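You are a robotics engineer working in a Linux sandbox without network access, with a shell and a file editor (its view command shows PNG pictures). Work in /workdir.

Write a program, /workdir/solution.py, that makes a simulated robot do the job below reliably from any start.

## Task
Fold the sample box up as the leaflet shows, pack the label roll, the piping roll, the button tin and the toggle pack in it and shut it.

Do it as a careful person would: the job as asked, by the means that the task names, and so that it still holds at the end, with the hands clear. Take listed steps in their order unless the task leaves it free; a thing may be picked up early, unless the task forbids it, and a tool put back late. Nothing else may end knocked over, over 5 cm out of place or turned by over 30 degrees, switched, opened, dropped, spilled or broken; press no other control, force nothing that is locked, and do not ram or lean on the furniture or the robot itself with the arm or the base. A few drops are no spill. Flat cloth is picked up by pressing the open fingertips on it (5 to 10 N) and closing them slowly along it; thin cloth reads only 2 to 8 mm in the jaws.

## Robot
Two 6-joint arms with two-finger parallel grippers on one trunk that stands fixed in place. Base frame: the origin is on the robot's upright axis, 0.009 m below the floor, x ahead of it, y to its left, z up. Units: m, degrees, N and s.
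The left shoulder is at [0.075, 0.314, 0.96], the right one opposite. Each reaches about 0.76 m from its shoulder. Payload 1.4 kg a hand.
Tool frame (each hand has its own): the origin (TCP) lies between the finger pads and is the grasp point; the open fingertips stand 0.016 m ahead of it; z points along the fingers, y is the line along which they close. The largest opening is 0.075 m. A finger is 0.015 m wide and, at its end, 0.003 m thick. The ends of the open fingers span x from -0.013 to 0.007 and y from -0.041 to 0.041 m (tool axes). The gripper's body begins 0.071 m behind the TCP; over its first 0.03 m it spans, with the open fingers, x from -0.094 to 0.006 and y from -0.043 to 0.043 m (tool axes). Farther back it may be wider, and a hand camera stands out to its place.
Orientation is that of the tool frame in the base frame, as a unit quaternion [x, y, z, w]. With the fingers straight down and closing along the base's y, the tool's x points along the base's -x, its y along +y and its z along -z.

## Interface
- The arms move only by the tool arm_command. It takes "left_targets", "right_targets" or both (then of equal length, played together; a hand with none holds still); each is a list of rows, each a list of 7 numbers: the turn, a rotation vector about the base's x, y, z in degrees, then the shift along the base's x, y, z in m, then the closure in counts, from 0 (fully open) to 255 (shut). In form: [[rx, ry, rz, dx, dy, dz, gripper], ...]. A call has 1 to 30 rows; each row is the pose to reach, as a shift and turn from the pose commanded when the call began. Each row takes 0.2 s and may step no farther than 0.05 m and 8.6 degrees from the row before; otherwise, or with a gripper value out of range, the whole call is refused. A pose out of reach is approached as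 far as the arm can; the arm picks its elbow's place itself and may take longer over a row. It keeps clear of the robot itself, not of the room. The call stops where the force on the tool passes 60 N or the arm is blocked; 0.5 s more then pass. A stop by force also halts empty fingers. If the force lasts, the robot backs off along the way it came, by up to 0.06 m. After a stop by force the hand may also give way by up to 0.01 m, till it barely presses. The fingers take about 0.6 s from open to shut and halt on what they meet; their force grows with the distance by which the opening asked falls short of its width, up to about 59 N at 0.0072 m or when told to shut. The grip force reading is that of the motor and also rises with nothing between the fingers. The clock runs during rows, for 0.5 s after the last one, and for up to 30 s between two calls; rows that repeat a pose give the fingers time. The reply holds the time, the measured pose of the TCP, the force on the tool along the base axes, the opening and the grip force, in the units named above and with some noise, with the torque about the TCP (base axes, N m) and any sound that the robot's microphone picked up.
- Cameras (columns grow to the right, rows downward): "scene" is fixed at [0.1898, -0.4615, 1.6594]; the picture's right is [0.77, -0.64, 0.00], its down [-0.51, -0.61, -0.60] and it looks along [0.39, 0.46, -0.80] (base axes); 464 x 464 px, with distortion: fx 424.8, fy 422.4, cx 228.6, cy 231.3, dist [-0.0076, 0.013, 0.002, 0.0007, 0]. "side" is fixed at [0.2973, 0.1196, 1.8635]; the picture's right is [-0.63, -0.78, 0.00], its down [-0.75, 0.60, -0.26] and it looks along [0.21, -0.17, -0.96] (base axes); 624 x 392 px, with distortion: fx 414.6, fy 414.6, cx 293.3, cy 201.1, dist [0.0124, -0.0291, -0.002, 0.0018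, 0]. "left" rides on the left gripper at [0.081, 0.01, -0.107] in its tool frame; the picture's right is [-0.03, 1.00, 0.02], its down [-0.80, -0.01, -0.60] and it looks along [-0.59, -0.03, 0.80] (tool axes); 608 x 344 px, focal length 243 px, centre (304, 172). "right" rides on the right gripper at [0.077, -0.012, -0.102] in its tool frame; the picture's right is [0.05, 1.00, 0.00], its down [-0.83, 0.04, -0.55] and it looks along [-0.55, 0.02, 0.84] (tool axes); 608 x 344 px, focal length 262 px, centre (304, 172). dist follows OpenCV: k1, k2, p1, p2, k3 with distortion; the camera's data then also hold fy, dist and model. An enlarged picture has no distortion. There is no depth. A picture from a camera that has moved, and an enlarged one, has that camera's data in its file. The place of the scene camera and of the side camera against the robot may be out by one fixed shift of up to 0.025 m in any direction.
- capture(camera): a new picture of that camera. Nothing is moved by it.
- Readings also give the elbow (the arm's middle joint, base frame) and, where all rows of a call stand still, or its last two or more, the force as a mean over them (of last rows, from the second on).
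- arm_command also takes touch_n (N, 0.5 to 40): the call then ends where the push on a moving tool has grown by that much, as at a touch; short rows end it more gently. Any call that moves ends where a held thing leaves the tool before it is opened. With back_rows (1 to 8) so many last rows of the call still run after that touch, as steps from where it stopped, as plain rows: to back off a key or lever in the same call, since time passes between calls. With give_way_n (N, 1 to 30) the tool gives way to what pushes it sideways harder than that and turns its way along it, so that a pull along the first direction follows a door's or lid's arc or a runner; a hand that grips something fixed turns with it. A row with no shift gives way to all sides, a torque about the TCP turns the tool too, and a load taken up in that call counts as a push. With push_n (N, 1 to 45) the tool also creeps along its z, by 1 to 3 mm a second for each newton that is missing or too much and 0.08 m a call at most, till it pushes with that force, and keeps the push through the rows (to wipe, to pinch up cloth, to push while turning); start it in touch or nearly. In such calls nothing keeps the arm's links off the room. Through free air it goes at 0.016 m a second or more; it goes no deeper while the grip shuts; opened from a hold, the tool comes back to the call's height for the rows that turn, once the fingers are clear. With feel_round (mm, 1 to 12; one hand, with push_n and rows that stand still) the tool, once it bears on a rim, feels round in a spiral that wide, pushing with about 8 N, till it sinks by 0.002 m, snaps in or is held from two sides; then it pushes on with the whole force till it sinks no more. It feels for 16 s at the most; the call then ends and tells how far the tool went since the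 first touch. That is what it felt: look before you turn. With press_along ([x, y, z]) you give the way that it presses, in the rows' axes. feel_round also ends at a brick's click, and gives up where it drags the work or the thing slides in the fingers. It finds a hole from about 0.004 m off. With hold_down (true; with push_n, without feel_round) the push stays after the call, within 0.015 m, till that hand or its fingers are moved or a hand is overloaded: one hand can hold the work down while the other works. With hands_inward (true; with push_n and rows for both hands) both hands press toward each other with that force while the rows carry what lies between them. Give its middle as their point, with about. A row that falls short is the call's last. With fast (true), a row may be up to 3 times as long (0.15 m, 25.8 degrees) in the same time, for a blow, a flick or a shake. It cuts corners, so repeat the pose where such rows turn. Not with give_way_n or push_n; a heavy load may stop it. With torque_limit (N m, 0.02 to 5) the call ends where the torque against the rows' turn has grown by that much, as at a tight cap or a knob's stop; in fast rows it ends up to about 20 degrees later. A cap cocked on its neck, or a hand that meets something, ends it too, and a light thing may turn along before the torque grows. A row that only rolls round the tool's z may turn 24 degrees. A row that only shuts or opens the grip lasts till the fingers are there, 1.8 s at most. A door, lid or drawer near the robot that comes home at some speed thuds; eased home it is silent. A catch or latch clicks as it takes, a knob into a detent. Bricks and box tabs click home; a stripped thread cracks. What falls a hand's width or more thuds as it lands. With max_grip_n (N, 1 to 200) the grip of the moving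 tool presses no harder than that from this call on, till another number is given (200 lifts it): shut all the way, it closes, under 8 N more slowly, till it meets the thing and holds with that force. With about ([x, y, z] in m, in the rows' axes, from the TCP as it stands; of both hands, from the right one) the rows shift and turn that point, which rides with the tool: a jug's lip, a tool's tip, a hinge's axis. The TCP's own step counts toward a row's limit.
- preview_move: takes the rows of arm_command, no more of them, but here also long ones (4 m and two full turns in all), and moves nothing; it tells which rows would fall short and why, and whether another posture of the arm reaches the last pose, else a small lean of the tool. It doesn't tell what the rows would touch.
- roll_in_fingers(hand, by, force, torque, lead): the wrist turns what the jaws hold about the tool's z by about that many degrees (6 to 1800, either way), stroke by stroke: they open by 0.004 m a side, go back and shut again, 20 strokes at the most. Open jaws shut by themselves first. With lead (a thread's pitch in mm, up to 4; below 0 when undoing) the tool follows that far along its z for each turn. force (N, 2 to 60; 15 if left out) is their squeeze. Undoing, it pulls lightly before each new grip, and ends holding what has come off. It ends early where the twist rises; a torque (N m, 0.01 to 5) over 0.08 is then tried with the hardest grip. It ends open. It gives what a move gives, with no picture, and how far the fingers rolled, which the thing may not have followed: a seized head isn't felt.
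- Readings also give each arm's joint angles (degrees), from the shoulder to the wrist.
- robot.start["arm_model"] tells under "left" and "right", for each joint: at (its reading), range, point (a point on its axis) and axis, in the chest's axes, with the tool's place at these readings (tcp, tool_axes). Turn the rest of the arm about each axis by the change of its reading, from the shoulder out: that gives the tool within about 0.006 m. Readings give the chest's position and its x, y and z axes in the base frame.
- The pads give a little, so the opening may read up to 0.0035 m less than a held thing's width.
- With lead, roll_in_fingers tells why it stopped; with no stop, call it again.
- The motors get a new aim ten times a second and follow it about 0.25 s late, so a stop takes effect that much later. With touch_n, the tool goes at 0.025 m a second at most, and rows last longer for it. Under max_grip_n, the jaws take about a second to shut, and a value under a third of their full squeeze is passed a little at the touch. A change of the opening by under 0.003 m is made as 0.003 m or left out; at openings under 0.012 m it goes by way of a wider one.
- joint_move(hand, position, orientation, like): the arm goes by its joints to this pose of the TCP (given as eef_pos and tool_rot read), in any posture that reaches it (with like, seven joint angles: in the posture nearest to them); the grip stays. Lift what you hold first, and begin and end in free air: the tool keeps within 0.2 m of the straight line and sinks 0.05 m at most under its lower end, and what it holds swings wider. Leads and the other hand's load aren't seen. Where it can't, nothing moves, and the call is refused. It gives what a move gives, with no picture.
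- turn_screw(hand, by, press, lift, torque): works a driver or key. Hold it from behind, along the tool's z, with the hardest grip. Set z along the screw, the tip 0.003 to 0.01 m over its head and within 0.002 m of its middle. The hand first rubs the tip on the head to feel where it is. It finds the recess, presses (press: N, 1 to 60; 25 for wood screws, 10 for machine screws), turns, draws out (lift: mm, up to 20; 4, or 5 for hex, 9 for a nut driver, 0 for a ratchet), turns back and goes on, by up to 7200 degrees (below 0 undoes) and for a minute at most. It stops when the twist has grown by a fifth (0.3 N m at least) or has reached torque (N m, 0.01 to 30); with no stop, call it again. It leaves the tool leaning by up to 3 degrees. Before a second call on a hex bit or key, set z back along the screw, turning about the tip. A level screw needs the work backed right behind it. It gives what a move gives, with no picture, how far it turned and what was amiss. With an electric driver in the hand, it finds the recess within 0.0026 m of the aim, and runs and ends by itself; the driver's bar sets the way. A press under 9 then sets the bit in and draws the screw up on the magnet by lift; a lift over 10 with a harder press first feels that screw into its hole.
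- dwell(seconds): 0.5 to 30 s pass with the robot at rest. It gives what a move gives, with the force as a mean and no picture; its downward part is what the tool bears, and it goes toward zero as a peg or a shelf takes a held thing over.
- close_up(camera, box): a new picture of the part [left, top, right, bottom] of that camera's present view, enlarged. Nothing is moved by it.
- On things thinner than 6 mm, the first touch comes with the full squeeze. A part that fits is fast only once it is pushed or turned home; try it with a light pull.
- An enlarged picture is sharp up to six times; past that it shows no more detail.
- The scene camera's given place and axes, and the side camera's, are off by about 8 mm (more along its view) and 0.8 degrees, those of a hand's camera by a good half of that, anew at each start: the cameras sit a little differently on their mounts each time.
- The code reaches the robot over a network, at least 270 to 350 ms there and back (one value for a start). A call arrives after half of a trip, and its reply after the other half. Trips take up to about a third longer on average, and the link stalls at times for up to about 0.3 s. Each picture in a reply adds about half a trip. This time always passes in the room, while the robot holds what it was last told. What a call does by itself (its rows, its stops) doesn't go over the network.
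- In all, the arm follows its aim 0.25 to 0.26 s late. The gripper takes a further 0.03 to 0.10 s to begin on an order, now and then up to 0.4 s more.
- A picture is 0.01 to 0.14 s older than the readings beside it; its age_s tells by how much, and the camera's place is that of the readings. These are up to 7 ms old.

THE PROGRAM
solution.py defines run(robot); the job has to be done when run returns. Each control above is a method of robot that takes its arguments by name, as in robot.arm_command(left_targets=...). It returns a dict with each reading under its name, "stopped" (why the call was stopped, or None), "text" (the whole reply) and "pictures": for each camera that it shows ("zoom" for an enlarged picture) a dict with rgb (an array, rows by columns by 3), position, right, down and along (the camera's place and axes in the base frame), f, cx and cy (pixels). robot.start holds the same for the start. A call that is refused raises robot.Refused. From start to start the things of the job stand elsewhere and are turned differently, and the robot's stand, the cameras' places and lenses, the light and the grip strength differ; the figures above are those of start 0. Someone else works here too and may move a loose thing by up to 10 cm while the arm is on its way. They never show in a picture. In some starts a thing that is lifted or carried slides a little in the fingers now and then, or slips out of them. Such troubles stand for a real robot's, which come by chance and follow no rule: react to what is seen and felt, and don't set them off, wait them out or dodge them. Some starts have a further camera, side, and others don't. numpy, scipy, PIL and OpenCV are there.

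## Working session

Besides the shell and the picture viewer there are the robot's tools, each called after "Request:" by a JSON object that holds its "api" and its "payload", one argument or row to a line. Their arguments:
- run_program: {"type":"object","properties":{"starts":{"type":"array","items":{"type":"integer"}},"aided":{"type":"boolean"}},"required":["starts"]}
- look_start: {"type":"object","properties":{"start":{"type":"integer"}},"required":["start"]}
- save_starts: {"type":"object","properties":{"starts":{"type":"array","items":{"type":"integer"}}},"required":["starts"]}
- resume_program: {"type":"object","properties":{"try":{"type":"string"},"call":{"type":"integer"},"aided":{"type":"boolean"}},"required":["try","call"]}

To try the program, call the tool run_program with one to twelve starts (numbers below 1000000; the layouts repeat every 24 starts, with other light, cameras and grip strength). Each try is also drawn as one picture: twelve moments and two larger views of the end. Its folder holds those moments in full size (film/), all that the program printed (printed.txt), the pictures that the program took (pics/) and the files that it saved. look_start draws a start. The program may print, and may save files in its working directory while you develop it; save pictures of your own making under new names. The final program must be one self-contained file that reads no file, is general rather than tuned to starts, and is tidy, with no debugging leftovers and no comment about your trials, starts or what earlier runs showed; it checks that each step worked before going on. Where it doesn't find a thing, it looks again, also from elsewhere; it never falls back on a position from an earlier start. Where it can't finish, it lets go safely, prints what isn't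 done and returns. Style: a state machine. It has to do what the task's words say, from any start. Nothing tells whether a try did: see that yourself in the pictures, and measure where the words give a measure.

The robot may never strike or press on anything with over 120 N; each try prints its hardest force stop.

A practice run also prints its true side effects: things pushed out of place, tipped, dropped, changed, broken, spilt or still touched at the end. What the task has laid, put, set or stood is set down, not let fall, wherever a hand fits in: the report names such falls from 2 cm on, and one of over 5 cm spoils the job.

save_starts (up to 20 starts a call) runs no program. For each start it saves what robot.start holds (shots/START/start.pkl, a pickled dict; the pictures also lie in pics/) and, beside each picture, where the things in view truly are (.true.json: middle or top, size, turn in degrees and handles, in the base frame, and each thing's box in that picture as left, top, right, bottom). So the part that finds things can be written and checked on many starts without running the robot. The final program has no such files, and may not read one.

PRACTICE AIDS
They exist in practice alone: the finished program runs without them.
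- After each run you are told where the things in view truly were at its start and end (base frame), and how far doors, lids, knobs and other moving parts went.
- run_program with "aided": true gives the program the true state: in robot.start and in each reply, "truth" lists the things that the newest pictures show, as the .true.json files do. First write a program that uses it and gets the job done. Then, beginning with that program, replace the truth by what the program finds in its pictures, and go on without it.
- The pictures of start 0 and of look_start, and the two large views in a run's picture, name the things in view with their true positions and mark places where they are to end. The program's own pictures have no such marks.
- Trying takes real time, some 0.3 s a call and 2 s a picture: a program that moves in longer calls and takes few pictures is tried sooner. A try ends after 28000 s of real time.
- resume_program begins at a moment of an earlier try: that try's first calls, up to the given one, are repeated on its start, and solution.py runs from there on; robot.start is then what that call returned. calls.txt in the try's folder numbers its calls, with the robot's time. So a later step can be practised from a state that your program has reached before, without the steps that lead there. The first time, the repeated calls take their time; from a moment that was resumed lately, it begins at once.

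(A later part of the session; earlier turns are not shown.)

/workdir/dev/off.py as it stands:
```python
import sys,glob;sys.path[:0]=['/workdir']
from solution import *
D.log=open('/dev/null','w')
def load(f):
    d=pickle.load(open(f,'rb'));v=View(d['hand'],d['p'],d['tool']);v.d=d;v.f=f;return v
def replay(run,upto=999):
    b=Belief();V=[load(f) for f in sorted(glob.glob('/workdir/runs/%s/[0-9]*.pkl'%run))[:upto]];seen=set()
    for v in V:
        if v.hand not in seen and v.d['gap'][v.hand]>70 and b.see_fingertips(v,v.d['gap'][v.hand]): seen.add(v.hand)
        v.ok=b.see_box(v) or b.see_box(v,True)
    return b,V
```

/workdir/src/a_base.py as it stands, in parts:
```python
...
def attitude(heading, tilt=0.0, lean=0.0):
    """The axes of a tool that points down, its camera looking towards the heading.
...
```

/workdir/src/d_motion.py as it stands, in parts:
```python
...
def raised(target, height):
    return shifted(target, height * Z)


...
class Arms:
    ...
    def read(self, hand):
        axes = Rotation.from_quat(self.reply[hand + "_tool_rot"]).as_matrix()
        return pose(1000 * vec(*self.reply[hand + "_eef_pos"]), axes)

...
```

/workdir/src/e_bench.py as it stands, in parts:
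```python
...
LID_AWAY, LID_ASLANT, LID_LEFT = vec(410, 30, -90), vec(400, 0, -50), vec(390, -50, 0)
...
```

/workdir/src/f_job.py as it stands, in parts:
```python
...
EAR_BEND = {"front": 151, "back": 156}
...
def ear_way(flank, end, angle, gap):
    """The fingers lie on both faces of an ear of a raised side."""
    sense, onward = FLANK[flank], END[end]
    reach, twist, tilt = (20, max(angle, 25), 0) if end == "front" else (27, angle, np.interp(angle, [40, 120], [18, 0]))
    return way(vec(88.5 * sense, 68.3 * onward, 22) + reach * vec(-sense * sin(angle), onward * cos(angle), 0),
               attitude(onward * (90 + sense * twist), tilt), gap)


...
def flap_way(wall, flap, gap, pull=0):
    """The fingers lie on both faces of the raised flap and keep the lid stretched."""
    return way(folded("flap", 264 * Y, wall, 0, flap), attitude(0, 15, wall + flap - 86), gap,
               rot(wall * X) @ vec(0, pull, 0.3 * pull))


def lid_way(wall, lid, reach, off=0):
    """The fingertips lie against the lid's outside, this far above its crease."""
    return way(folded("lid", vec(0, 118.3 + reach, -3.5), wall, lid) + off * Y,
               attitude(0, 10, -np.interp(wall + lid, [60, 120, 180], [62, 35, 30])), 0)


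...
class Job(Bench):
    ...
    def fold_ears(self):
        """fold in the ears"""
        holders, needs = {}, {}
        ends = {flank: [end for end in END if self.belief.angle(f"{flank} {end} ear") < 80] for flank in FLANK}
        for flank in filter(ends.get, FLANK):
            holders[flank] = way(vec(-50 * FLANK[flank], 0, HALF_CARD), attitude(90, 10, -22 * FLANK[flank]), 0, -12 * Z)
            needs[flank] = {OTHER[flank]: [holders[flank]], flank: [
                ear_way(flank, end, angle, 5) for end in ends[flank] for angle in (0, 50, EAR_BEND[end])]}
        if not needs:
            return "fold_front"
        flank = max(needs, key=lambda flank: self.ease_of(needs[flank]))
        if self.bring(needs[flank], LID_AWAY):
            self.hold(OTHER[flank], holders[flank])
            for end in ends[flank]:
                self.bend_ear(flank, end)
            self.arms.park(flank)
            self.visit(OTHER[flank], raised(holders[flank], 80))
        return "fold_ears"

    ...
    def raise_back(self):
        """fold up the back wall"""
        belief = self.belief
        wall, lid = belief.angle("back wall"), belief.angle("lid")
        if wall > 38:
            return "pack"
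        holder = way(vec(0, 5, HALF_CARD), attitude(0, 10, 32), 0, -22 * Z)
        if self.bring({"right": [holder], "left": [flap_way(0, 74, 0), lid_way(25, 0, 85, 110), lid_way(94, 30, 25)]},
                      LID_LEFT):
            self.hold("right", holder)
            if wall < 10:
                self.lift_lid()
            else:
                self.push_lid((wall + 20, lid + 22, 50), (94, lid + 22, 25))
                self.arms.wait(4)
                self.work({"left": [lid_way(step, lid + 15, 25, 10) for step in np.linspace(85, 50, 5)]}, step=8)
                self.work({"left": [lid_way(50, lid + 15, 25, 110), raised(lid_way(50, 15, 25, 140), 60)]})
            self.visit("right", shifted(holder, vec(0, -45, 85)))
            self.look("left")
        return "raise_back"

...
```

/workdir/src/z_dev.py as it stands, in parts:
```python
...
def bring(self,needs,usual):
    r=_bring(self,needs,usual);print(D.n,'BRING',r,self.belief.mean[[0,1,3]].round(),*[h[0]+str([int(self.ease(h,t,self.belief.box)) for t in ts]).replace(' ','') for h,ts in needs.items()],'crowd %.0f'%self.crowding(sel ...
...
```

```bash
cd /workdir && python3 - <<'E'
p='src/f_job.py';s=open(p).read()
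s=s.replace('attitude(0, 15, wall + flap - 86)','attitude(0, 27, wall + flap - 86)')
s=s.replace('''        if self.bring({"right": [holder], "left": [flap_way(0, 74, 0), lid_way(25, 0, 85, 110), lid_way(94, 30, 25)]},
                      LID_LEFT):''','''        lifter = [flap_way(0, 74, 0), flap_way(60, 70, 0), lid_way(25, 0, 85, 110), lid_way(94, 30, 25)]
        if self.bring({"right": [holder], "left": lifter}, LID_LEFT):''')
s=s.replace('''                ear_way(flank, end, angle, 5) for end in ends[flank] for angle in (0, 50, EAR_BEND[end])]}''','''                raised(ear_way(flank, end, angle, 5), height) for end in ends[flank]
                for angle, height in ((0, 0), (0, 55), (25, 0), (50, 0), (86, 55), (120, 0), (EAR_BEND[end], 0))]}''')
open(p,'w').write(s)
p='src/z_dev.py';s=open(p).read()
open(p,'w').write(s)
E
./build "resume='078_start4/state580',ticks=12"
```

```text
(no output)
```

Request:
{"api": "resume_program", "payload": {
  "try": "078_start4",
  "call": 580,
  "aided": true
}}

```text
start 4: the program ran to its end; ended at 2222 s after 88 calls; force stops 0; side effects: none; picture: runs/083_start4/film.png
truly, at the start (base frame, m): sample box middle [0.449, 0.05, 0.732], turned -105.0 degrees; label roll middle [0.387, -0.375, 0.741]; sample box inside top [0.451, 0.049, 0.734], turned -105.0 degrees; piping roll middle [0.368, -0.205, 0.741]; button tin middle [0.266, 0.217, 0.741], turned 17.0 degrees; toggle pack middle [0.411, 0.26, 0.741], turned 160.0 degrees; sample box right side middle [0.421, -0.057, 0.732], turned to 0.0 degrees (shut 90.0, open 0.0); sample box right front ear middle [0.326, -0.031, 0.732], turned to -0.0 degrees (shut 90.0, open 0.0); sample box inner wall middle [0.305, 0.088,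 0.732], turned to 0.0 degrees (shut 90.0, open 0.0); sample box left front ear middle [0.383, 0.181, 0.732], turned to -0.0 degrees (shut 90.0, open 0.0); sample box wall top middle [0.331, 0.081, 0.732], turned to -0.0 degrees (shut 90.0, open 0.0); sample box front wall middle [0.357, 0.074, 0.732], turned to -0.0 degrees (shut 90.0, open 0.0); sample box right back ear middle [0.512, -0.081, 0.732], turned to 0.0 degrees (shut 90.0, open 0.0); sample box left side middle [0.477, 0.156, 0.732], turned to 0.0 degrees (shut 90.0, open 0.0); sample box right lid wing middle [0.605, -0.095, 0.732], turned to 0.0 degrees (shut 90.0, open 0.0); sample box back wall middle [0.541, 0.025, 0.732], turned to -0.0 degrees (shut 90.0, open 0.0)
truly, at the end (base frame, m): sample box middle [0.405, -0.046, 0.732], turned -1.0 degrees; label roll middle [0.44, -0.07, 0.744]; piping roll middle [0.37, -0.066, 0.744]; button tin middle [0.44, -0.008, 0.744], turned 4.0 degrees; toggle pack middle [0.365, 0.0, 0.744], turned 179.0 degrees; sample box wall top middle [0.404, -0.115, 0.78], turned to 80.3 degrees (shut 90.0, open 0.0); sample box front wall middle [0.404, -0.118, 0.756], turned to 89.5 degrees (shut 90.0, open 0.0); sample box inner wall middle [0.404, -0.111, 0.757], turned to 98.7 degrees (shut 90.0, open 0.0); sample box lid flap middle [0.404, -0.107, 0.758], turned to 85.9 degrees (shut 90.0, open 0.0); sample box left side middle [0.319, -0.045, 0.756], turned to 89.5 degrees (shut 90.0, open 0.0); sample box left lid wing middle [0.324, -0.041, 0.76], turned to 93.5 degrees (shut 90.0, open 0.0); sample box lid middle [0.405, -0.039, 0.778], turned to 93.7 degrees (shut 90.0, open 0.0); sample box left back ear middle [0.346, 0.023, 0.756], turned to 89.4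 degrees (shut 90.0, open 0.0); sample box back wall middle [0.406, 0.026, 0.756], turned to 87.4 degrees (shut 90.0, open 0.0); sample box right lid wing middle [0.487, -0.043, 0.76], turned to 92.4 degrees (shut 90.0, open 0.0); sample box right side middle [0.492, -0.048, 0.756], turned to 90.4 degrees (shut 90.0, open 0.0)
truly, parts that move: sample box right side turns from 90 (shut) to 0 (open) degrees: 0 at the start, 0 to 91.2 on the way, 90.4 at the end; sample box right front ear turns from 90 (shut) to 0 (open) degrees: -0 at the start, -0 to -0 on the way, -0 at the end; sample box inner wall turns from 90 (shut) to 0 (open) degrees: 0 at the start, 0 to 98.7 on the way, 98.7 at the end; sample box left front ear turns from 90 (shut) to 0 (open) degrees: -0 at the start, -0 to 89.6 on the way, 89.6 at the end; sample box wall top turns from 90 (shut) to 0 (open) degrees: -0 at the start, -0 to 80.7 on the way, 80.3 at the end; sample box front wall turns from 90 (shut) to 0 (open) degrees: -0 at the start, -0 to 89.5 on the way, 89.5 at the end; sample box right back ear turns from 90 (shut) to 0 (open) degrees: 0 at the start, 0 to 90 on the way, 89.4 at the end; sample box left side turns from 90 (shut) to 0 (open) degrees: 0 at the start, 0 to 89.5 on the way, 89.5 at the end
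```

```bash
cd /workdir && N=80 ./lg
```

```text
== pack 580 t2008
581 find:4 l[-276 233 53] g75/0 | bw=35 l=20
582 SIGHT toggle pack 0.71 [399.8 361. ] [-8.2 -3. ]
585 put:11 l[-145 20 59] g41/11 | bw=38 box[411 -1 732 -52 0]
586 put:13 l[-38 24 5] g41/11 F[0 0 -2]
587 put:15 l[-37 25 3] g52/0 F[0 0 -2]
589 SIGHT toggle pack 0.47 [394.6 40.9] [-8.4 -4.1]
591 MISS l q0.69 moved [0 0 0] err [-11 0 1 2] bw+6
591 SEE l search q0.96 moved [-4 -6 0] err [-7 -2 1 0]2 bw+4 l-3
== pack 591 t2042
594 SEE r q0.97 moved [2 2 0] err [-9 -2 1 0]2 bw+3 l-3
596 SIGHT label roll 0.61 [375. -377.] [-12. -2.]
600 put:13 r[34 -25 6] g18/7 F[0 0 -2]
601 put:15 r[33 -26 3] g62/0 F[0 0 -2]
603 SIGHT label roll 0.16 [407.7 -45.4] [-6.3 -3.4]
605 SEE r q0.93 moved [-1 0 0] err [-8 -4 1 -1]2 bw+3 l-3
== pack 605 t2082
607 SIGHT piping roll 0.60 [437.5 -300. ] [-13.5 -2. ]
611 put:13 r[-37 -24 9] g20/4 F[0 0 -2]
612 put:15 r[-37 -24 9] g62/0 F[0 0 -2]
614 SIGHT piping roll 0.56 [365.6 12.9] [-7.4 -1.1]
616 SEE r q0.95 moved [0 0 0] err [-8 -3 1 -1]2 bw+3 l-3
== pack 616 t2110
== shut 616 t2110
618 SEE r q0.99 moved [0 0 0] err [-8 -3 1 -1]2 bw+3 l-3
621 carry:33 r[90 -40 28] g2/23 F[0 0 -1] | lbe=88 box[406 -46 733 -1 0]
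622 carry:34 r[83 -43 22] g40/0 F[0 0 -1]
624 SEE r q0.99 moved [-2 -2 0] err [-12 0 1 0]2 bw+3
624 BRING False [393. -47. -1.] r[39,34,35,34] l[25,42,39] crowd 0
== shut 624 t2128
626 SEE r q0.99 moved [-2 1 0] err [-12 -1 1 0]2 bw+3
629 SEE l q0.91 moved [0 1 0] err [-12 -1 1 0]2
631 push_lid:9 l[1 135 67] g0/39 F[0 0 0]
632 push_lid:9 l[1 121 75] g0/39 | bw=46
633 push_lid:9 l[1 105 82] g0/39 | bw=56 l=24
634 push_lid:9 l[0 90 83] g0/39 | bw=65 l=27
635 push_lid:9 l[1 75 83] g0/39 F[0 -1 0] | bw=74 l=30
636 push_lid:9 l[2 60 82] g0/39 F[0 -1 0] | bw=82 l=34
637 push_lid:9 l[1 60 82] g0/39 F[0 -1 0]
638 push_lid:9 l[1 54 79] g0/38 F[0 -1 -1] | bw=87
639 push_lid:9 l[0 53 76] g0/39 F[0 -1 -1] | bw=89
640 push_lid:9 l[0 48 74] g0/39 F[0 -1 -1] | lbe=90 l=41
641 push_lid:9 l[0 45 71] g0/39 F[0 -1 -2] | l=47
642 push_lid:9 l[0 43 68] g0/39 F[0 -2 -2] | l=54
644 shut:15 l[0 41 66] g0/38 F[0 -2 -3] | l=58
645 shut:15 l[0 40 65] g0/39 F[0 -2 -3] r[0 -66 95] g0/43 F[0 0 1] | f=73 l=60
646 shut:15 l[0 40 65] g0/38 F[0 -2 -3] r[1 -63 92] g0/43 | f=81
647 shut:15 l[0 40 64] g0/39 F[1 -2 -3] r[2 -62 86] g0/43 F[0 1 0] | f=86 l=64
648 shut:15 l[1 40 63] g0/39 F[1 -2 -3] r[2 -61 81] g0/43 F[0 1 0] | f=90 l=66
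649 shut:15 l[0 41 62] g0/39 F[0 -2 -3] r[-1 -60 78] g0/43 F[0 1 0] | bw=88 l=71
650 shut:15 l[0 40 60] g0/39 F[0 -2 -4] r[0 -61 72] g0/42 F[0 2 0] | l=75
651 shut:15 l[0 39 60] g0/39 F[0 -2 -4] r[1 -62 64] g0/43 F[0 2 -1] | f=93
652 shut:15 l[1 37 55] g0/39 F[1 -3 -4] r[0 -62 59] g0/43 F[0 3 0] | l=84
654 shut:19 r[0 -53 43] g0/43 F[0 0 -10] | bw=90 f=87 l=93
657 shut:22 r[0 -142 86] g0/43 | bw=87
659 SEE l q0.92 moved [-1 1 0] err [-12 -2 1 -1]2 l-4 f-16
660 SEE r q0.93 moved [0 0 0] err [-13 -2 1 0]2 l-5 f-16
== shut 660 t2203
== None 660 t2203
```

View /workdir/runs/083_start4/film.png

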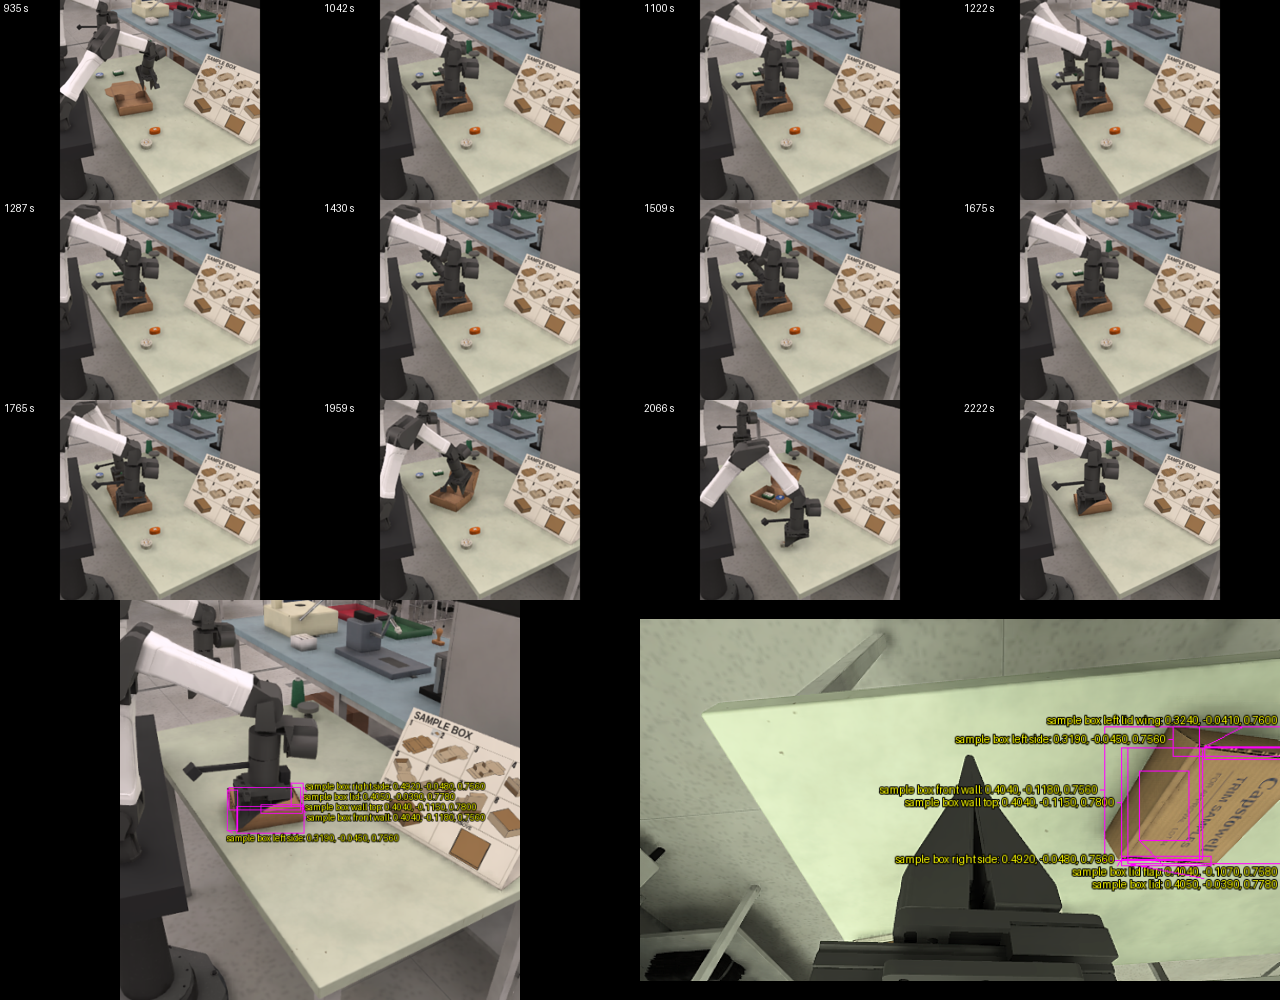

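```bash
cd /workdir; ./build "ticks=110,fails=3,idle=5"; export OMP_NUM_THREADS=1; echo 0 6 7 9 | tr ' ' '\n' | xargs -P2 -I{} python3 dev/dry.py 000_dry/s{} 2>&1 | sed 's/  */ /g;s/\[ /[/g;s/fold_//g' | cut -c1-420
```

```text
000_dry/s6 ears[415 12 -72] ears[414 11 -105] old_front[476 -55 -124] old_front[492 25 -72] old_wings[348 112 -84] old_wings[319 -70 -57] aise_back[390 -45 -4] pack[398 1 -50] shut[390 -50 0] None t1065
000_dry/s0 old_sides[410 30 -62] old_sides[420 46 -106] ears[414 11 -72] old_front[462 -39 -124] old_front[481 34 -69] old_wings[342 103 -86] old_wings[312 -65 -56] aise_back[389 -43 -5] pack[397 2 -50] shut[390 -50 0] None t1081
000_dry/s9 old_sides[413 57 -105] ears[414 14 -72] old_front[417 42 -99] old_front[489 25 -74] old_wings[342 103 -86] old_wings[309 -61 -55] aise_back[389 -42 -4] pack[398 3 -50] shut[390 -50 0] None t1078
000_dry/s7 old_sides[404 -49 104] ears[368 74 -57] ears[418 71 -65] ears[349 99 -82] old_front[390 76 -69] old_front[473 56 -61] old_wings[346 108 -85] old_wings[269 -29 -44] aise_back[389 -47 -3] pack[399 0 -50] shut[390 -50 0] None t1111
```

Request:
{"api": "run_program", "payload": {
  "starts": [0,1,2,5],
  "aided": true
}}

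```text
start 0: the program ran to its end; ended at 702 s after 236 calls; force stops 0; side effects: trim box is still touched; picture: runs/084_start0/film.png
truly, at the start (base frame, m): sample box middle [0.462, 0.105, 0.75], turned -63.0 degrees; label roll middle [0.498, -0.111, 0.759]; sample box inside top [0.464, 0.106, 0.752], turned -63.0 degrees; piping roll middle [0.482, -0.208, 0.759]; button tin middle [0.45, 0.304, 0.759], turned 62.0 degrees; toggle pack middle [0.584, 0.346, 0.76], turned -33.0 degrees; sample box left side middle [0.413, 0.203, 0.75], turned to 0.0 degrees (shut 90.0, open 0.0); sample box left front ear middle [0.326, 0.159, 0.75], turned to -0.0 degrees (shut 90.0, open 0.0); sample box left back ear middle [0.497, 0.246, 0.75], turned to 0.0 degrees (shut 90.0, open 0.0)
truly, at the end (base frame, m): sample box middle [0.438, 0.011, 0.75], turned -108.0 degrees; label roll middle [0.501, -0.408, 0.758]; sample box inside top [0.44, 0.011, 0.752], turned -108.0 degrees; piping roll middle [0.478, -0.31, 0.759]; button tin middle [0.425, 0.35, 0.759], turned 70.0 degrees; toggle pack middle [0.521, 0.384, 0.76], turned 17.0 degrees; sample box left side middle [0.467, 0.096, 0.774], turned to 82.2 degrees (shut 90.0, open 0.0); sample box right front ear middle [0.343, -0.023, 0.777], turned to 67.2 degrees (shut 90.0, open 0.0); sample box left front ear middle [0.374, 0.127, 0.774], turned to 0.5 degrees (shut 90.0, open 0.0); sample box right side middle [0.41, -0.074, 0.774], turned to 82.1 degrees (shut 90.0, open 0.0); sample box front wall middle [0.348, 0.041, 0.75], turned to -0.0 degrees (shut 90.0, open 0.0); sample box left back ear middle [0.556, 0.066, 0.773], turned to 0.5 degrees (shut 90.0, open 0.0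); sample box back wall middle [0.529, -0.019, 0.75], turned to 0.0 degrees (shut 90.0, open 0.0); sample box wall top middle [0.322, 0.05, 0.75], turned to 0.2 degrees (shut 90.0, open 0.0); sample box inner wall middle [0.297, 0.058, 0.75], turned to 0.1 degrees (shut 90.0, open 0.0); sample box right back ear middle [0.5, -0.104, 0.773], turned to 0.3 degrees (shut 90.0, open 0.0)
truly, parts that move: sample box left side turns from 90 (shut) to 0 (open) degrees: 0 at the start, 0 to 139.8 on the way, 82.2 at the end; sample box left front ear turns from 90 (shut) to 0 (open) degrees: -0 at the start, -11.2 to 0.5 on the way, 0.5 at the end; sample box left back ear turns from 90 (shut) to 0 (open) degrees: 0 at the start, -11.2 to 0.5 on the way, 0.5 at the end; sample box front wall turns from 90 (shut) to 0 (open) degrees: -0 at the start, -0 to 0.6 on the way, -0 at the end; sample box left lid wing turns from 90 (shut) to 0 (open) degrees: 0 at the start, 0 to 0 on the way, 0 at the end; sample box wall top turns from 90 (shut) to 0 (open) degrees: -0 at the start, -0 to 0.2 on the way, 0.2 at the end; sample box inner wall turns from 90 (shut) to 0 (open) degrees: -0 at the start, -0 to 0.1 on the way, 0.1 at the end; sample box back wall turns from 90 (shut) to 0 (open) degrees: -0 at the start, -0 to 0.1 on the way, 0 at the end

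start 1: the program ran to its end; ended at 1116 s after 424 calls; force stops 0; side effects: trim box inner is still touched; picture: runs/084_start1/film.png
truly, at the start (base frame, m): sample box middle [0.499, 0.02, 0.744], turned 130.0 degrees; label roll middle [0.508, -0.382, 0.753]; sample box inside top [0.498, 0.019, 0.746], turned 130.0 degrees; piping roll middle [0.294, 0.119, 0.752]; button tin middle [0.308, -0.298, 0.753], turned -124.0 degrees; toggle pack middle [0.474, 0.223, 0.753], turned 146.0 degrees; sample box lid flap middle [0.292, -0.154, 0.744], turned to 0.0 degrees (shut 90.0, open 0.0); sample box left lid wing middle [0.42, -0.177, 0.744], turned to 0.0 degrees (shut 90.0, open 0.0); sample box lid middle [0.358, -0.099, 0.744], turned to 0.0 degrees (shut 90.0, open 0.0); sample box right back ear middle [0.356, 0.043, 0.744], turned to 0.0 degrees (shut 90.0, open 0.0); sample box right lid wing middle [0.291, -0.025, 0.744], turned to 0.0 degrees (shut 90.0, open 0.0); sample box left back ear middle [0.498, -0.125, 0.744], turned to 0.0 degrees (shut 90.0, open 0.0); sample box back wall middle [0.427, -0.041, 0.744], turned to -0.0 degrees (shut 90.0, open 0.0); sample box right side middle [0.428, 0.104, 0.744], turned to 0.0 degrees (shut 90.0, open 0.0); sample box right front ear middle [0.503, 0.167, 0.744], turned to -0.0 degrees (shut 90.0, open 0.0); sample box left side middle [0.57, -0.064, 0.744], turned to 0.0 degrees (shut 90.0, open 0.0)
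truly, at the end (base frame, m): sample box middle [0.479, -0.013, 0.744], turned -100.0 degrees; label roll middle [0.455, -0.377, 0.753]; sample box inside top [0.48, -0.013, 0.746], turned -100.0 degrees; button tin middle [0.308, -0.298, 0.753], turned -124.0 degrees; toggle pack middle [0.469, 0.362, 0.753], turned -172.0 degrees; sample box inner wall middle [0.428, -0.003, 0.796], turned to 82.6 degrees (shut 90.0, open 0.0); sample box right front ear middle [0.41, -0.064, 0.772], turned to 110.5 degrees (shut 90.0, open 0.0); sample box wall top middle [0.404, 0.001, 0.795], turned to 18.3 degrees (shut 90.0, open 0.0); sample box front wall middle [0.406, 0.001, 0.768], turned to 84.1 degrees (shut 90.0, open 0.0); sample box left side middle [0.495, 0.076, 0.768], turned to 81.3 degrees (shut 90.0, open 0.0); sample box left back ear middle [0.56, 0.037, 0.771], turned to 84.0 degrees (shut 90.0, open 0.0); sample box left front ear middle [0.432, 0.06, 0.772], turned to 107.6 degrees (shut 90.0, open 0.0); sample box right side middle [0.462, -0.101, 0.768], turned to 81.4 degrees (shut 90.0, open 0.0); sample box back wall middle [0.572, -0.03, 0.744], turned to 0.0 degrees (shut 90.0, open 0.0); sample box right back ear middle [0.535, -0.088, 0.771], turned to 88.8 degrees (shut 90.0, open 0.0); sample box lid middle [0.661, -0.046, 0.744], turned to -0.0 degrees (shut 90.0, open 0.0)
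truly, parts that move: sample box lid flap turns from 90 (shut) to 0 (open) degrees: 0 at the start, 0 to 0 on the way, 0 at the end; sample box left lid wing turns from 90 (shut) to 0 (open) degrees: 0 at the start, 0 to 0.1 on the way, 0.1 at the end; sample box lid turns from 90 (shut) to 0 (open) degrees: 0 at the start, 0 to 0 on the way, -0 at the end; sample box right back ear turns from 90 (shut) to 0 (open) degrees: 0 at the start, 0 to 153.6 on the way, 88.8 at the end; sample box right lid wing turns from 90 (shut) to 0 (open) degrees: 0 at the start, 0 to 0 on the way, 0 at the end; sample box left back ear turns from 90 (shut) to 0 (open) degrees: 0 at the start, -13.9 to 153.8 on the way, 84 at the end; sample box back wall turns from 90 (shut) to 0 (open) degrees: -0 at the start, -0.2 to 0.1 on the way, 0 at the end; sample box right side turns from 90 (shut) to 0 (open) degrees: 0 at the start, 0 to 132.2 on the way, 81.4 at the end

start 2: the program ran to its end; ended at 1097 s after 418 calls; force stops 0; side effects: trim box is still touched; picture: runs/084_start2/film.png
truly, at the start (base frame, m): sample box middle [0.395, -0.072, 0.741], turned -75.0 degrees; label roll middle [0.477, 0.178, 0.75]; sample box inside top [0.397, -0.071, 0.742], turned -75.0 degrees; piping roll middle [0.305, 0.258, 0.75]; button tin middle [0.242, -0.261, 0.749], turned 76.0 degrees; toggle pack middle [0.202, -0.356, 0.749], turned -4.0 degrees; sample box right front ear middle [0.33, -0.203, 0.741], turned to -0.0 degrees (shut 90.0, open 0.0); sample box right side middle [0.424, -0.178, 0.741], turned to 0.0 degrees (shut 90.0, open 0.0); sample box wall top middle [0.277, -0.103, 0.741], turned to -0.0 degrees (shut 90.0, open 0.0);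 sample box inner wall middle [0.252, -0.11, 0.741], turned to 0.0 degrees (shut 90.0, open 0.0); sample box front wall middle [0.303, -0.096, 0.741], turned to -0.0 degrees (shut 90.0, open 0.0); sample box left front ear middle [0.273, 0.01, 0.741], turned to -0.0 degrees (shut 90.0, open 0.0); sample box left side middle [0.367, 0.035, 0.741], turned to 0.0 degrees (shut 90.0, open 0.0); sample box right back ear middle [0.515, -0.153, 0.741], turned to 0.0 degrees (shut 90.0, open 0.0); sample box left back ear middle [0.459, 0.059, 0.741], turned to 0.0 degrees (shut 90.0, open 0.0); sample box back wall middle [0.487, -0.047, 0.741], turned to -0.0 degrees (shut 90.0, open 0.0)
truly, at the end (base frame, m): sample box middle [0.426, 0.019, 0.741], turned -95.0 degrees; label roll middle [0.477, 0.351, 0.75]; sample box inside top [0.428, 0.019, 0.742], turned -95.0 degrees; piping roll middle [0.321, 0.351, 0.75]; button tin middle [0.295, -0.455, 0.749], turned -30.0 degrees; toggle pack middle [0.307, -0.356, 0.749], turned -13.0 degrees; sample box right front ear middle [0.351, -0.037, 0.77], turned to 87.6 degrees (shut 90.0, open 0.0); sample box left front ear middle [0.363, 0.087, 0.769], turned to 87.5 degrees (shut 90.0, open 0.0); sample box left side middle [0.434, 0.109, 0.764], turned to 81.0 degrees (shut 90.0, open 0.0); sample box inner wall middle [0.304, 0.03, 0.775], turned to 80.8 degrees (shut 90.0, open 0.0); sample box front wall middle [0.332, 0.028, 0.746], turned to 11.8 degrees (shut 90.0, open 0.0); sample box wall top middle [0.305, 0.03, 0.751], turned to 1.2 degrees (shut 90.0, open 0.0); sample box left back ear middle [0.501, 0.076, 0.768], turned to 87.6 degrees (shut 90.0, open 0.0); sample box right side middle [0.417, -0.072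, 0.764], turned to 79.2 degrees (shut 90.0, open 0.0); sample box back wall middle [0.521, 0.01, 0.741], turned to 0.0 degrees (shut 90.0, open 0.0); sample box right back ear middle [0.488, -0.052, 0.769], turned to 89.5 degrees (shut 90.0, open 0.0)
truly, parts that move: sample box right front ear turns from 90 (shut) to 0 (open) degrees: -0 at the start, -13.3 to 149.1 on the way, 87.6 at the end; sample box right side turns from 90 (shut) to 0 (open) degrees: 0 at the start, 0 to 140.9 on the way, 79.2 at the end; sample box wall top turns from 90 (shut) to 0 (open) degrees: -0 at the start, -0 to 13.7 on the way, 1.2 at the end; sample box inner wall turns from 90 (shut) to 0 (open) degrees: 0 at the start, 0 to 140.5 on the way, 80.8 at the end; sample box front wall turns from 90 (shut) to 0 (open) degrees: -0 at the start, -12.1 to 90.6 on the way, 11.8 at the end; sample box left front ear turns from 90 (shut) to 0 (open) degrees: -0 at the start, -5.6 to 148 on the way, 87.5 at the end; sample box left side turns from 90 (shut) to 0 (open) degrees: 0 at the start, 0 to 137.2 on the way, 81 at the end; sample box right back ear turns from 90 (shut) to 0 (open) degrees: 0 at the start, -13.3 to 153.7 on the way, 89.5 at the end

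start 5: the program ran to its end; ended at 707 s after 238 calls; force stops 0; side effects: trim box is still touched; trim box right front ear is still touched; picture: runs/084_start5/film.png
truly, at the start (base frame, m): sample box middle [0.415, -0.014, 0.74], turned -107.0 degrees; label roll middle [0.584, 0.181, 0.749]; sample box inside top [0.417, -0.014, 0.742], turned -107.0 degrees; piping roll middle [0.396, -0.407, 0.748]; button tin middle [0.453, 0.201, 0.749], turned -133.0 degrees; toggle pack middle [0.341, -0.236, 0.749], turned -10.0 degrees; sample box right front ear middle [0.29, -0.091, 0.74], turned to -0.0 degrees (shut 90.0, open 0.0); sample box right side middle [0.383, -0.119, 0.74], turned to 0.0 degrees (shut 90.0, open 0.0); sample box right back ear middle [0.474, -0.146, 0.74], turned to 0.0 degrees (shut 90.0, open 0.0); sample box front wall middle [0.324, 0.013, 0.74], turned to -0.0 degrees (shut 90.0, open 0.0); sample box wall top middle [0.298, 0.021, 0.74], turned to -0.0 degrees (shut 90.0, open 0.0); sample box inner wall middle [0.273, 0.029, 0.74], turned to 0.0 degrees (shut 90.0, open 0.0); sample box back wall middle [0.506, -0.041, 0.74], turned to -0.0 degrees (shut 90.0, open 0.0); sample box right lid wing middle [0.567, -0.163, 0.74], turned to 0.0 degrees (shut 90.0, open 0.0); sample box left front ear middle [0.353, 0.119, 0.74], turned to -0.0 degrees (shut 90.0, open 0.0); sample box left side middle [0.447, 0.092, 0.74], turned to 0.0 degrees (shut 90.0, open 0.0)
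truly, at the end (base frame, m): sample box middle [0.426, 0.009, 0.74], turned -106.0 degrees; label roll middle [0.527, 0.426, 0.749]; sample box inside top [0.428, 0.008, 0.742], turned -106.0 degrees; piping roll middle [0.396, -0.407, 0.748]; button tin middle [0.455, 0.357, 0.749], turned -109.0 degrees; toggle pack middle [0.341, -0.303, 0.749], turned -1.0 degrees; sample box right front ear middle [0.336, -0.03, 0.768], turned to 74.5 degrees (shut 90.0, open 0.0); sample box left side middle [0.451, 0.095, 0.764], turned to 82.7 degrees (shut 90.0, open 0.0); sample box left front ear middle [0.376, 0.086, 0.768], turned to 87.6 degrees (shut 90.0, open 0.0); sample box front wall middle [0.335, 0.035, 0.74], turned to -0.0 degrees (shut 90.0, open 0.0); sample box left back ear middle [0.509, 0.051, 0.767], turned to 89.6 degrees (shut 90.0, open 0.0); sample box right side middle [0.402, -0.078, 0.764], turned to 81.9 degrees (shut 90.0, open 0.0); sample box wall top middle [0.309, 0.042, 0.741], turned to 0.0 degrees (shut 90.0, open 0.0); sample box inner wall middle [0.283, 0.049, 0.741], turned to -0.0 degrees (shut 90.0, open 0.0); sample box back wall middle [0.518, -0.017, 0.74], turned to 0.0 degrees (shut 90.0, open 0.0); sample box right back ear middle [0.493, -0.104, 0.764], turned to -0.4 degrees (shut 90.0, open 0.0)
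truly, parts that move: sample box right front ear turns from 90 (shut) to 0 (open) degrees: -0 at the start, -6.1 to 77.5 on the way, 74.5 at the end; sample box right side turns from 90 (shut) to 0 (open) degrees: 0 at the start, 0 to 137.4 on the way, 81.9 at the end; sample box right back ear turns from 90 (shut) to 0 (open) degrees: 0 at the start, -6 to 0.1 on the way, -0.4 at the end; sample box front wall turns from 90 (shut) to 0 (open) degrees: -0 at the start, -0 to 0.8 on the way, -0 at the end; sample box wall top turns from 90 (shut) to 0 (open) degrees: -0 at the start, -0 to -0 on the way, 0 at the end; sample box inner wall turns from 90 (shut) to 0 (open) degrees: 0 at the start, 0 to 0 on the way, -0 at the end; sample box back wall turns from 90 (shut) to 0 (open) degrees: -0 at the start, -0.1 to 0.1 on the way, 0 at the end; sample box right lid wing turns from 90 (shut) to 0 (open) degrees: 0 at the start, 0 to 0 on the way, 0 at the end
```

```bash
cd /workdir; cat > sm <<'E'
#!/usr/bin/env python3
# ./sm NNN : one short summary per start of that run
import sys,glob,re
for f in sorted(glob.glob('/workdir/runs/%s*/log.txt'%sys.argv[1]),key=lambda f:int(re.search(r'start(\d+)',f)[1])):
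    out=[];last=None;st=None;L=open(f).read().split('\n')
    for l in L:
        w=l.split()
        if not w: continue
        if w[0]=='==' and w[1]!=st: st=w[1];out.append('|%s@%s'%(st.replace('fold_',''),w[2]))
        elif 'STROKE' in l:
            k=w[2][0]+':'+''.join(x[0] for x in w[3:-3])+w[-2]
            out.append(w[-1] if k==last else k+' '+w[-1]);last=k
        elif w[0]=='TROUBLE': out.append('!(%s)'%l[8:60].replace('the ',''))
        elif 'MISS' in l: out.append('miss'+w[0])
        elif 'Error' in l: out.append(l[:80])
        elif 'blocked' in l or 'force on' in l or 'leant' in l or 'left the' in l or 'thud' in l: out.append('stop'+w[0])
    print(f.split('/')[3],*out,[l for l in L if l.startswith('==')][-1].split()[-1])
E
chmod +x sm; ./sm 084
```

```text
084_start0 |survey@0 miss24 |clear_table@26 |sides@70 r:rs16 -0 19 r:rs24 28 44 71 l:ls8 -0 21 36 54 |ears@154 !(an arm could not follow its path) !(an arm could not follow its path) !(an arm could not follow its path) !(right front ear is not between fingers) t630
084_start1 |survey@0 |clear_table@26 |sides@54 r:rs24 -0 17 35 55 l:ls8 -0 18 36 55 |ears@125 |front@184 r:iw8 -0 miss194 8 15 miss230 !(front wall's tabs did not click) !(front wall's tabs did not click) !(front wall's tabs did not click) !(an arm could not follow its path) t1048
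084_start2 |survey@0 |clear_table@26 |sides@63 r:rs8 -0 21 39 71 r:ls8 0 19 36 48 |ears@124 |front@183 r:iw8 0 11 !(front wall's tabs did not click) miss275 !(front wall's tabs did not click) miss330 miss333 miss333 !(front wall's tabs did not click) !(an arm could not follow its path) t1027
084_start5 |survey@0 |clear_table@26 |sides@54 l:ls24 -0 l:ls16 7 25 42 78 r:rs16 0 22 38 |ears@123 !(an arm could not follow its path) !(an arm could not follow its path) !(an arm could not follow its path) !(an arm could not follow its path) t648
```

```bash
cd /workdir && for s in 0 5; do N=400 ./lg runs/084_start$s all | grep -B9 -m1 TROUBLE | cut -c1-250; grep -m1 'out of reach' runs/084_start$s/log.txt | cut -c1-400; done; for s in 1 2; do echo; N=900 ./lg runs/084_start$s all | sed -n '/== fold_front/,/TROUBLE/p' | sed '/TROUBLE/q' | grep -v ' crease:\| carry:\| hold:'; done
```

```text
154 SEE l q0.98 moved [-2 -3 0] err [4 7 -1 2] rs+4
== fold_sides 154 t490
== fold_ears 154 t490
154 BRING True [417. 21. -106.] l[36] r[15,22,16,26,30,31,33,27,23,28,24,11,17,15] crowd 0
156 SEE l q0.90 moved [0 0 0] err [3 7 0 1] rs+4
157 hold:3 l[-50 -5 3] g0/45 F[0 0 -3]
158 hold:4 l[-51 -4 4] g0/45 F[0 0 -12]
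160 SEE r q0.88 moved [-1 1 0] err [4 8 0 2] rs+4
162 bend_ear:11 r[67 -67 22] g5/1 | rfe=90 rs=89 right hand out of reach, approached as far as the arm can: row 26 (row 26: the arm would meet the other arm; short by 0.0
TROUBLE an arm could not follow its path
162 bend_ear:11 r[ 67 -67  22] g5/1 | rfe=90 rs=89 right hand out of reach, approached as far as the arm can: row 26 (row 26: the arm would meet the other arm; short by 0.001 m and 3.0 degrees)
157 SEE l q0.92 moved [2 -3 0] err [-9 3 -1 1]
157 BRING False [419. 13. -106.] l[36] r[15,21,16,26,32,33,33,16,16,28,25,12,18,14] crowd 0
== fold_ears 157 t507
157 BRING True [419. 13. -106.] l[36] r[15,21,16,26,32,33,33,16,16,28,25,12,18,14] crowd 0
159 SEE l q0.92 moved [1 1 0] err [-9 4 0 1]
160 hold:3 l[-49 -5 4] g0/38 F[0 0 -3]
161 hold:4 l[-50 -4 4] g0/38 F[0 0 -12]
163 SEE r q0.82 moved [1 2 -1] err [-11 4 2 1]
165 bend_ear:11 r[68 -73 23] g5/1 | rfe=72 rs=89 right hand out of reach, approached as far as the arm can: row 21 (row 21: the arm would meet the other arm; short by 0.0
TROUBLE an arm could not follow its path
165 bend_ear:11 r[ 68 -73  23] g5/1 | rfe=72 rs=89 right hand out of reach, approached as far as the arm can: row 21 (row 21: the arm would meet the other arm; short by 0.001 m and 3.0 degrees)

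== fold_front 184 t601
186 SEE r q0.89 moved [-1 0 0] err [-9 2 0 0] lbe+5
192 SEE r q0.95 moved [1 0 0] err [-7 -1 0 0] lbe+5
192 BRING False [449. -10. -115.] r[11,11,28,15] crowd 0
== fold_front 192 t620
192 STROKE right inner wall -1 8 -0
194 MISS r q0.00 moved [0 0 0] err [-7 -1 0 0] lbe+5
194 SEE r search q1.00 moved [1 7 0] err [-13 3 0 0] ls+3
201 SEE r q0.99 moved [0 -6 0] err [-12 2 0 0]
== fold_front 201 t653
201 STROKE right inner wall -1 8 8
208 SEE r q1.00 moved [0 -13 0] err [-11 2 0 0]
== fold_front 208 t678
208 STROKE right inner wall -1 8 15
215 SEE r q1.00 moved [-1 1 0] err [-11 3 0 0]
== fold_front 215 t702
218 SEE l q0.92 moved [0 -1 0] err [-11 3 0 0]
224 SEE l q0.86 moved [2 -3 0] err [-9 6 0 0] ls+4
224 BRING False [490. 18. -84.] l[34,28] r[13,13] crowd 0
== fold_front 224 t728
224 BRING True [490. 18. -84.] l[34,28] r[13,13] crowd 0
226 SEE l q0.90 moved [-2 1 0] err [-9 4 -1 0] ls+3
230 MISS r q0.67 moved [0 0 0] err [-10 5 -1 0] ls+12
230 SEE r search q0.81 moved [-4 1 0] err [-11 2 -1 0] ls+11 lfe+5 lbe+5
231 fold_front:17 r[42 -161 12] g0/44 F[0 2 0]
232 fold_front:20 r[42 -154 25] g0/44 F[0 2 0] | fw=4 iw=39 wt=4
233 fold_front:20 r[42 -146 38] g0/44 F[0 2 0] | fw=10 iw=43 wt=6
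234 fold_front:20 r[40 -142 49] g0/44 F[-1 1 1] | fw=13 iw=47 wt=8
235 fold_front:20 r[40 -133 59] g10/0 F[-1 1 1] | fw=19 iw=50 wt=9
236 fold_front:20 r[35 -114 73] g23/0 F[-1 1 1] | fw=5 iw=30 wt=-1
237 fold_front:20 r[38 -100 79] g36/0 F[0 1 0]
239 fold_front:20 r[40 -79 83] g58/0 | ls=75
252 fold_front:25 r[39 -54 21] g20/0 F[0 0 1]
254 fold_front:25 r[41 -65 18] g10/0 F[0 0 1]
255 fold_front:26 r[42 -68 12] g10/0 F[0 0 -3] | rfe=85
257 fold_front:28 l[-65 -66 48] g0/43 F[0 0 -16] | ls=92
258 fold_front:31 r[43 -68 9] g13/0 F[0 0 -3] | rfe=83
259 fold_front:31 r[42 -73 10] g2/24 F[0 0 -3] | rfe=87 box[497 7 744 -88 0]
260 fold_front:31 r[42 -68 9] g14/0 F[0 0 -3]
261 fold_front:31 r[43 -73 9] g2/57 F[0 0 -3]
262 fold_front:31 r[43 -67 9] g14/0 F[0 0 -3]
263 fold_front:31 r[42 -73 9] g2/24 F[0 0 -3]
264 fold_front:31 r[42 -67 9] g14/0 F[0 0 -3]
265 fold_front:31 r[42 -73 9] g2/24 F[0 0 -3]
266 fold_front:31 r[43 -67 9] g14/0 F[0 0 -3]
267 fold_front:31 r[42 -73 9] g2/57 F[0 0 -3]
268 fold_front:32 r[42 -37 8] g75/0 F[0 0 -3]
269 fold_front:33 l[-127 -39 73] g0/44 | ls=84
TROUBLE the front wall's tabs did not click

== fold_front 183 t588
186 SEE r q0.96 moved [1 -1 0] err [-10 9 0 1]
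192 SEE r q0.96 moved [0 1 0] err [-8 11 0 1]
192 BRING False [458. -30. -121.] r[13,13,29,17] crowd 0
== fold_front 192 t612
192 STROKE right inner wall -1 8 0
194 SEE r q0.96 moved [-1 2 0] err [-10 11 0 1]
201 SEE r q0.97 moved [3 -11 0] err [-9 10 0 0]
== fold_front 201 t643
201 STROKE right inner wall -1 8 11
208 SEE r q1.00 moved [-1 -1 0] err [-8 10 0 0]
== fold_front 208 t668
210 SEE r q0.98 moved [-1 0 0] err [-8 9 0 1]
216 SEE r q0.98 moved [-4 0 0] err [-9 10 0 1]
216 BRING False [495. 18. -80.] l[37,31] r[14,13] crowd 0
== fold_front 216 t690
216 BRING True [495. 18. -80.] l[37,31] r[14,13] crowd 0
219 SEE l q0.88 moved [1 2 0] err [-11 10 0 1]
223 SEE r q0.97 moved [0 -1 0] err [-10 11 0 1]
224 fold_front:17 r[40 -161 13] g0/44 F[0 2 0] | iw=34
225 fold_front:20 r[40 -153 25] g0/44 F[0 3 -1] | fw=3 iw=42 wt=4
226 fold_front:20 r[40 -146 37] g0/44 F[0 2 0] | fw=10 iw=44 wt=6
227 fold_front:20 r[39 -141 48] g0/45 F[0 1 1] | fw=14 iw=47 wt=8
228 fold_front:20 r[39 -134 60] g10/0 F[0 0 2] | fw=20 iw=50
229 fold_front:20 r[39 -121 69] g22/0 F[0 1 2] | fw=30 iw=52 wt=9
230 fold_front:20 r[39 -108 77] g36/0 F[0 1 2] | fw=40 iw=50
231 fold_front:20 r[39 -96 81] g49/0 F[0 1 1] | fw=48
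232 fold_front:20 r[39 -80 84] g57/0 F[1 2 1] | fw=60
233 fold_front:20 r[39 -66 84] g57/0 F[1 2 1] | fw=70
234 fold_front:20 r[38 -52 83] g58/0 F[1 2 0] | fw=80 iw=48
235 fold_front:20 r[38 -45 81] g58/0 F[1 2 0] | fw=85 wt=8
236 fold_front:20 r[38 -36 76] g57/0 F[1 2 -1] | fw=90 iw=52 lfe=90 rfe=90
237 fold_front:20 r[38 -36 66] g57/0 F[1 1 -2] | fw=85 iw=69 wt=11
238 fold_front:21 l[-25 -19 6] g0/40 | iw=71
239 fold_front:23 l[-127 -41 72] g0/40 | fw=91 iw=72 rfe=91
240 fold_front:25 r[38 -30 51] g58/0 F[1 1 -2] | iw=86
241 fold_front:25 r[40 -33 43] g47/0 F[1 0 -2] | iw=99
242 fold_front:25 r[39 -34 42] g38/4 F[1 0 -2] | iw=102
243 fold_front:25 r[38 -39 42] g33/11 F[2 0 -4] | iw=109 wt=7
244 fold_front:25 r[38 -43 42] g28/18 F[2 1 -8] | iw=115 ls=82
245 fold_front:25 r[38 -47 41] g24/23 F[1 1 -8] | iw=120
246 fold_front:25 r[37 -50 41] g20/53 F[1 1 -8] | iw=123 ls=84
247 fold_front:25 r[37 -52 41] g19/46 F[1 1 -8] | iw=125
248 fold_front:26 r[37 -52 45] g18/58 F[0 0 -3] | iw=128 wt=5
249 fold_front:27 l[-79 -68 64] g0/40 | ls=86 rs=86 wt=11 box[506 7 742 -81 1]
250 fold_front:28 l[-64 -63 55] g0/39 F[0 0 -16] | iw=130 wt=13 box[510 2 743 -82 1]
251 fold_front:31 r[41 -53 46] g14/9 F[0 0 -3]
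252 fold_front:31 r[41 -53 46] g14/21 F[0 0 -3]
253 fold_front:31 r[41 -53 46] g14/8 F[0 0 -3]
254 fold_front:31 r[41 -53 46] g14/23 F[0 0 -3]
255 fold_front:31 r[41 -53 46] g14/8 F[0 0 -3]
256 fold_front:31 r[41 -53 46] g13/21 F[0 0 -3] | iw=131
257 fold_front:31 r[41 -54 46] g12/58 F[0 0 -3] | iw=133 ls=87 rs=87
258 fold_front:31 r[41 -54 46] g12/25 F[0 0 -3]
259 fold_front:31 r[40 -52 46] g16/22 F[0 0 -3] | iw=126 ls=85 rs=85 wt=5 box[509 1 741 -82 0]
260 fold_front:31 r[41 -53 46] g15/21 F[0 0 -3]
261 fold_front:32 r[37 -23 46] g75/0 F[0 0 -3] | iw=103
262 fold_front:33 l[-127 -41 70] g0/40 | fw=87 ls=81 rfe=89
263 fold_front:34 | fw=52 iw=79 lfe=88 rfe=88 wt=1
TROUBLE the front wall's tabs did not click
```

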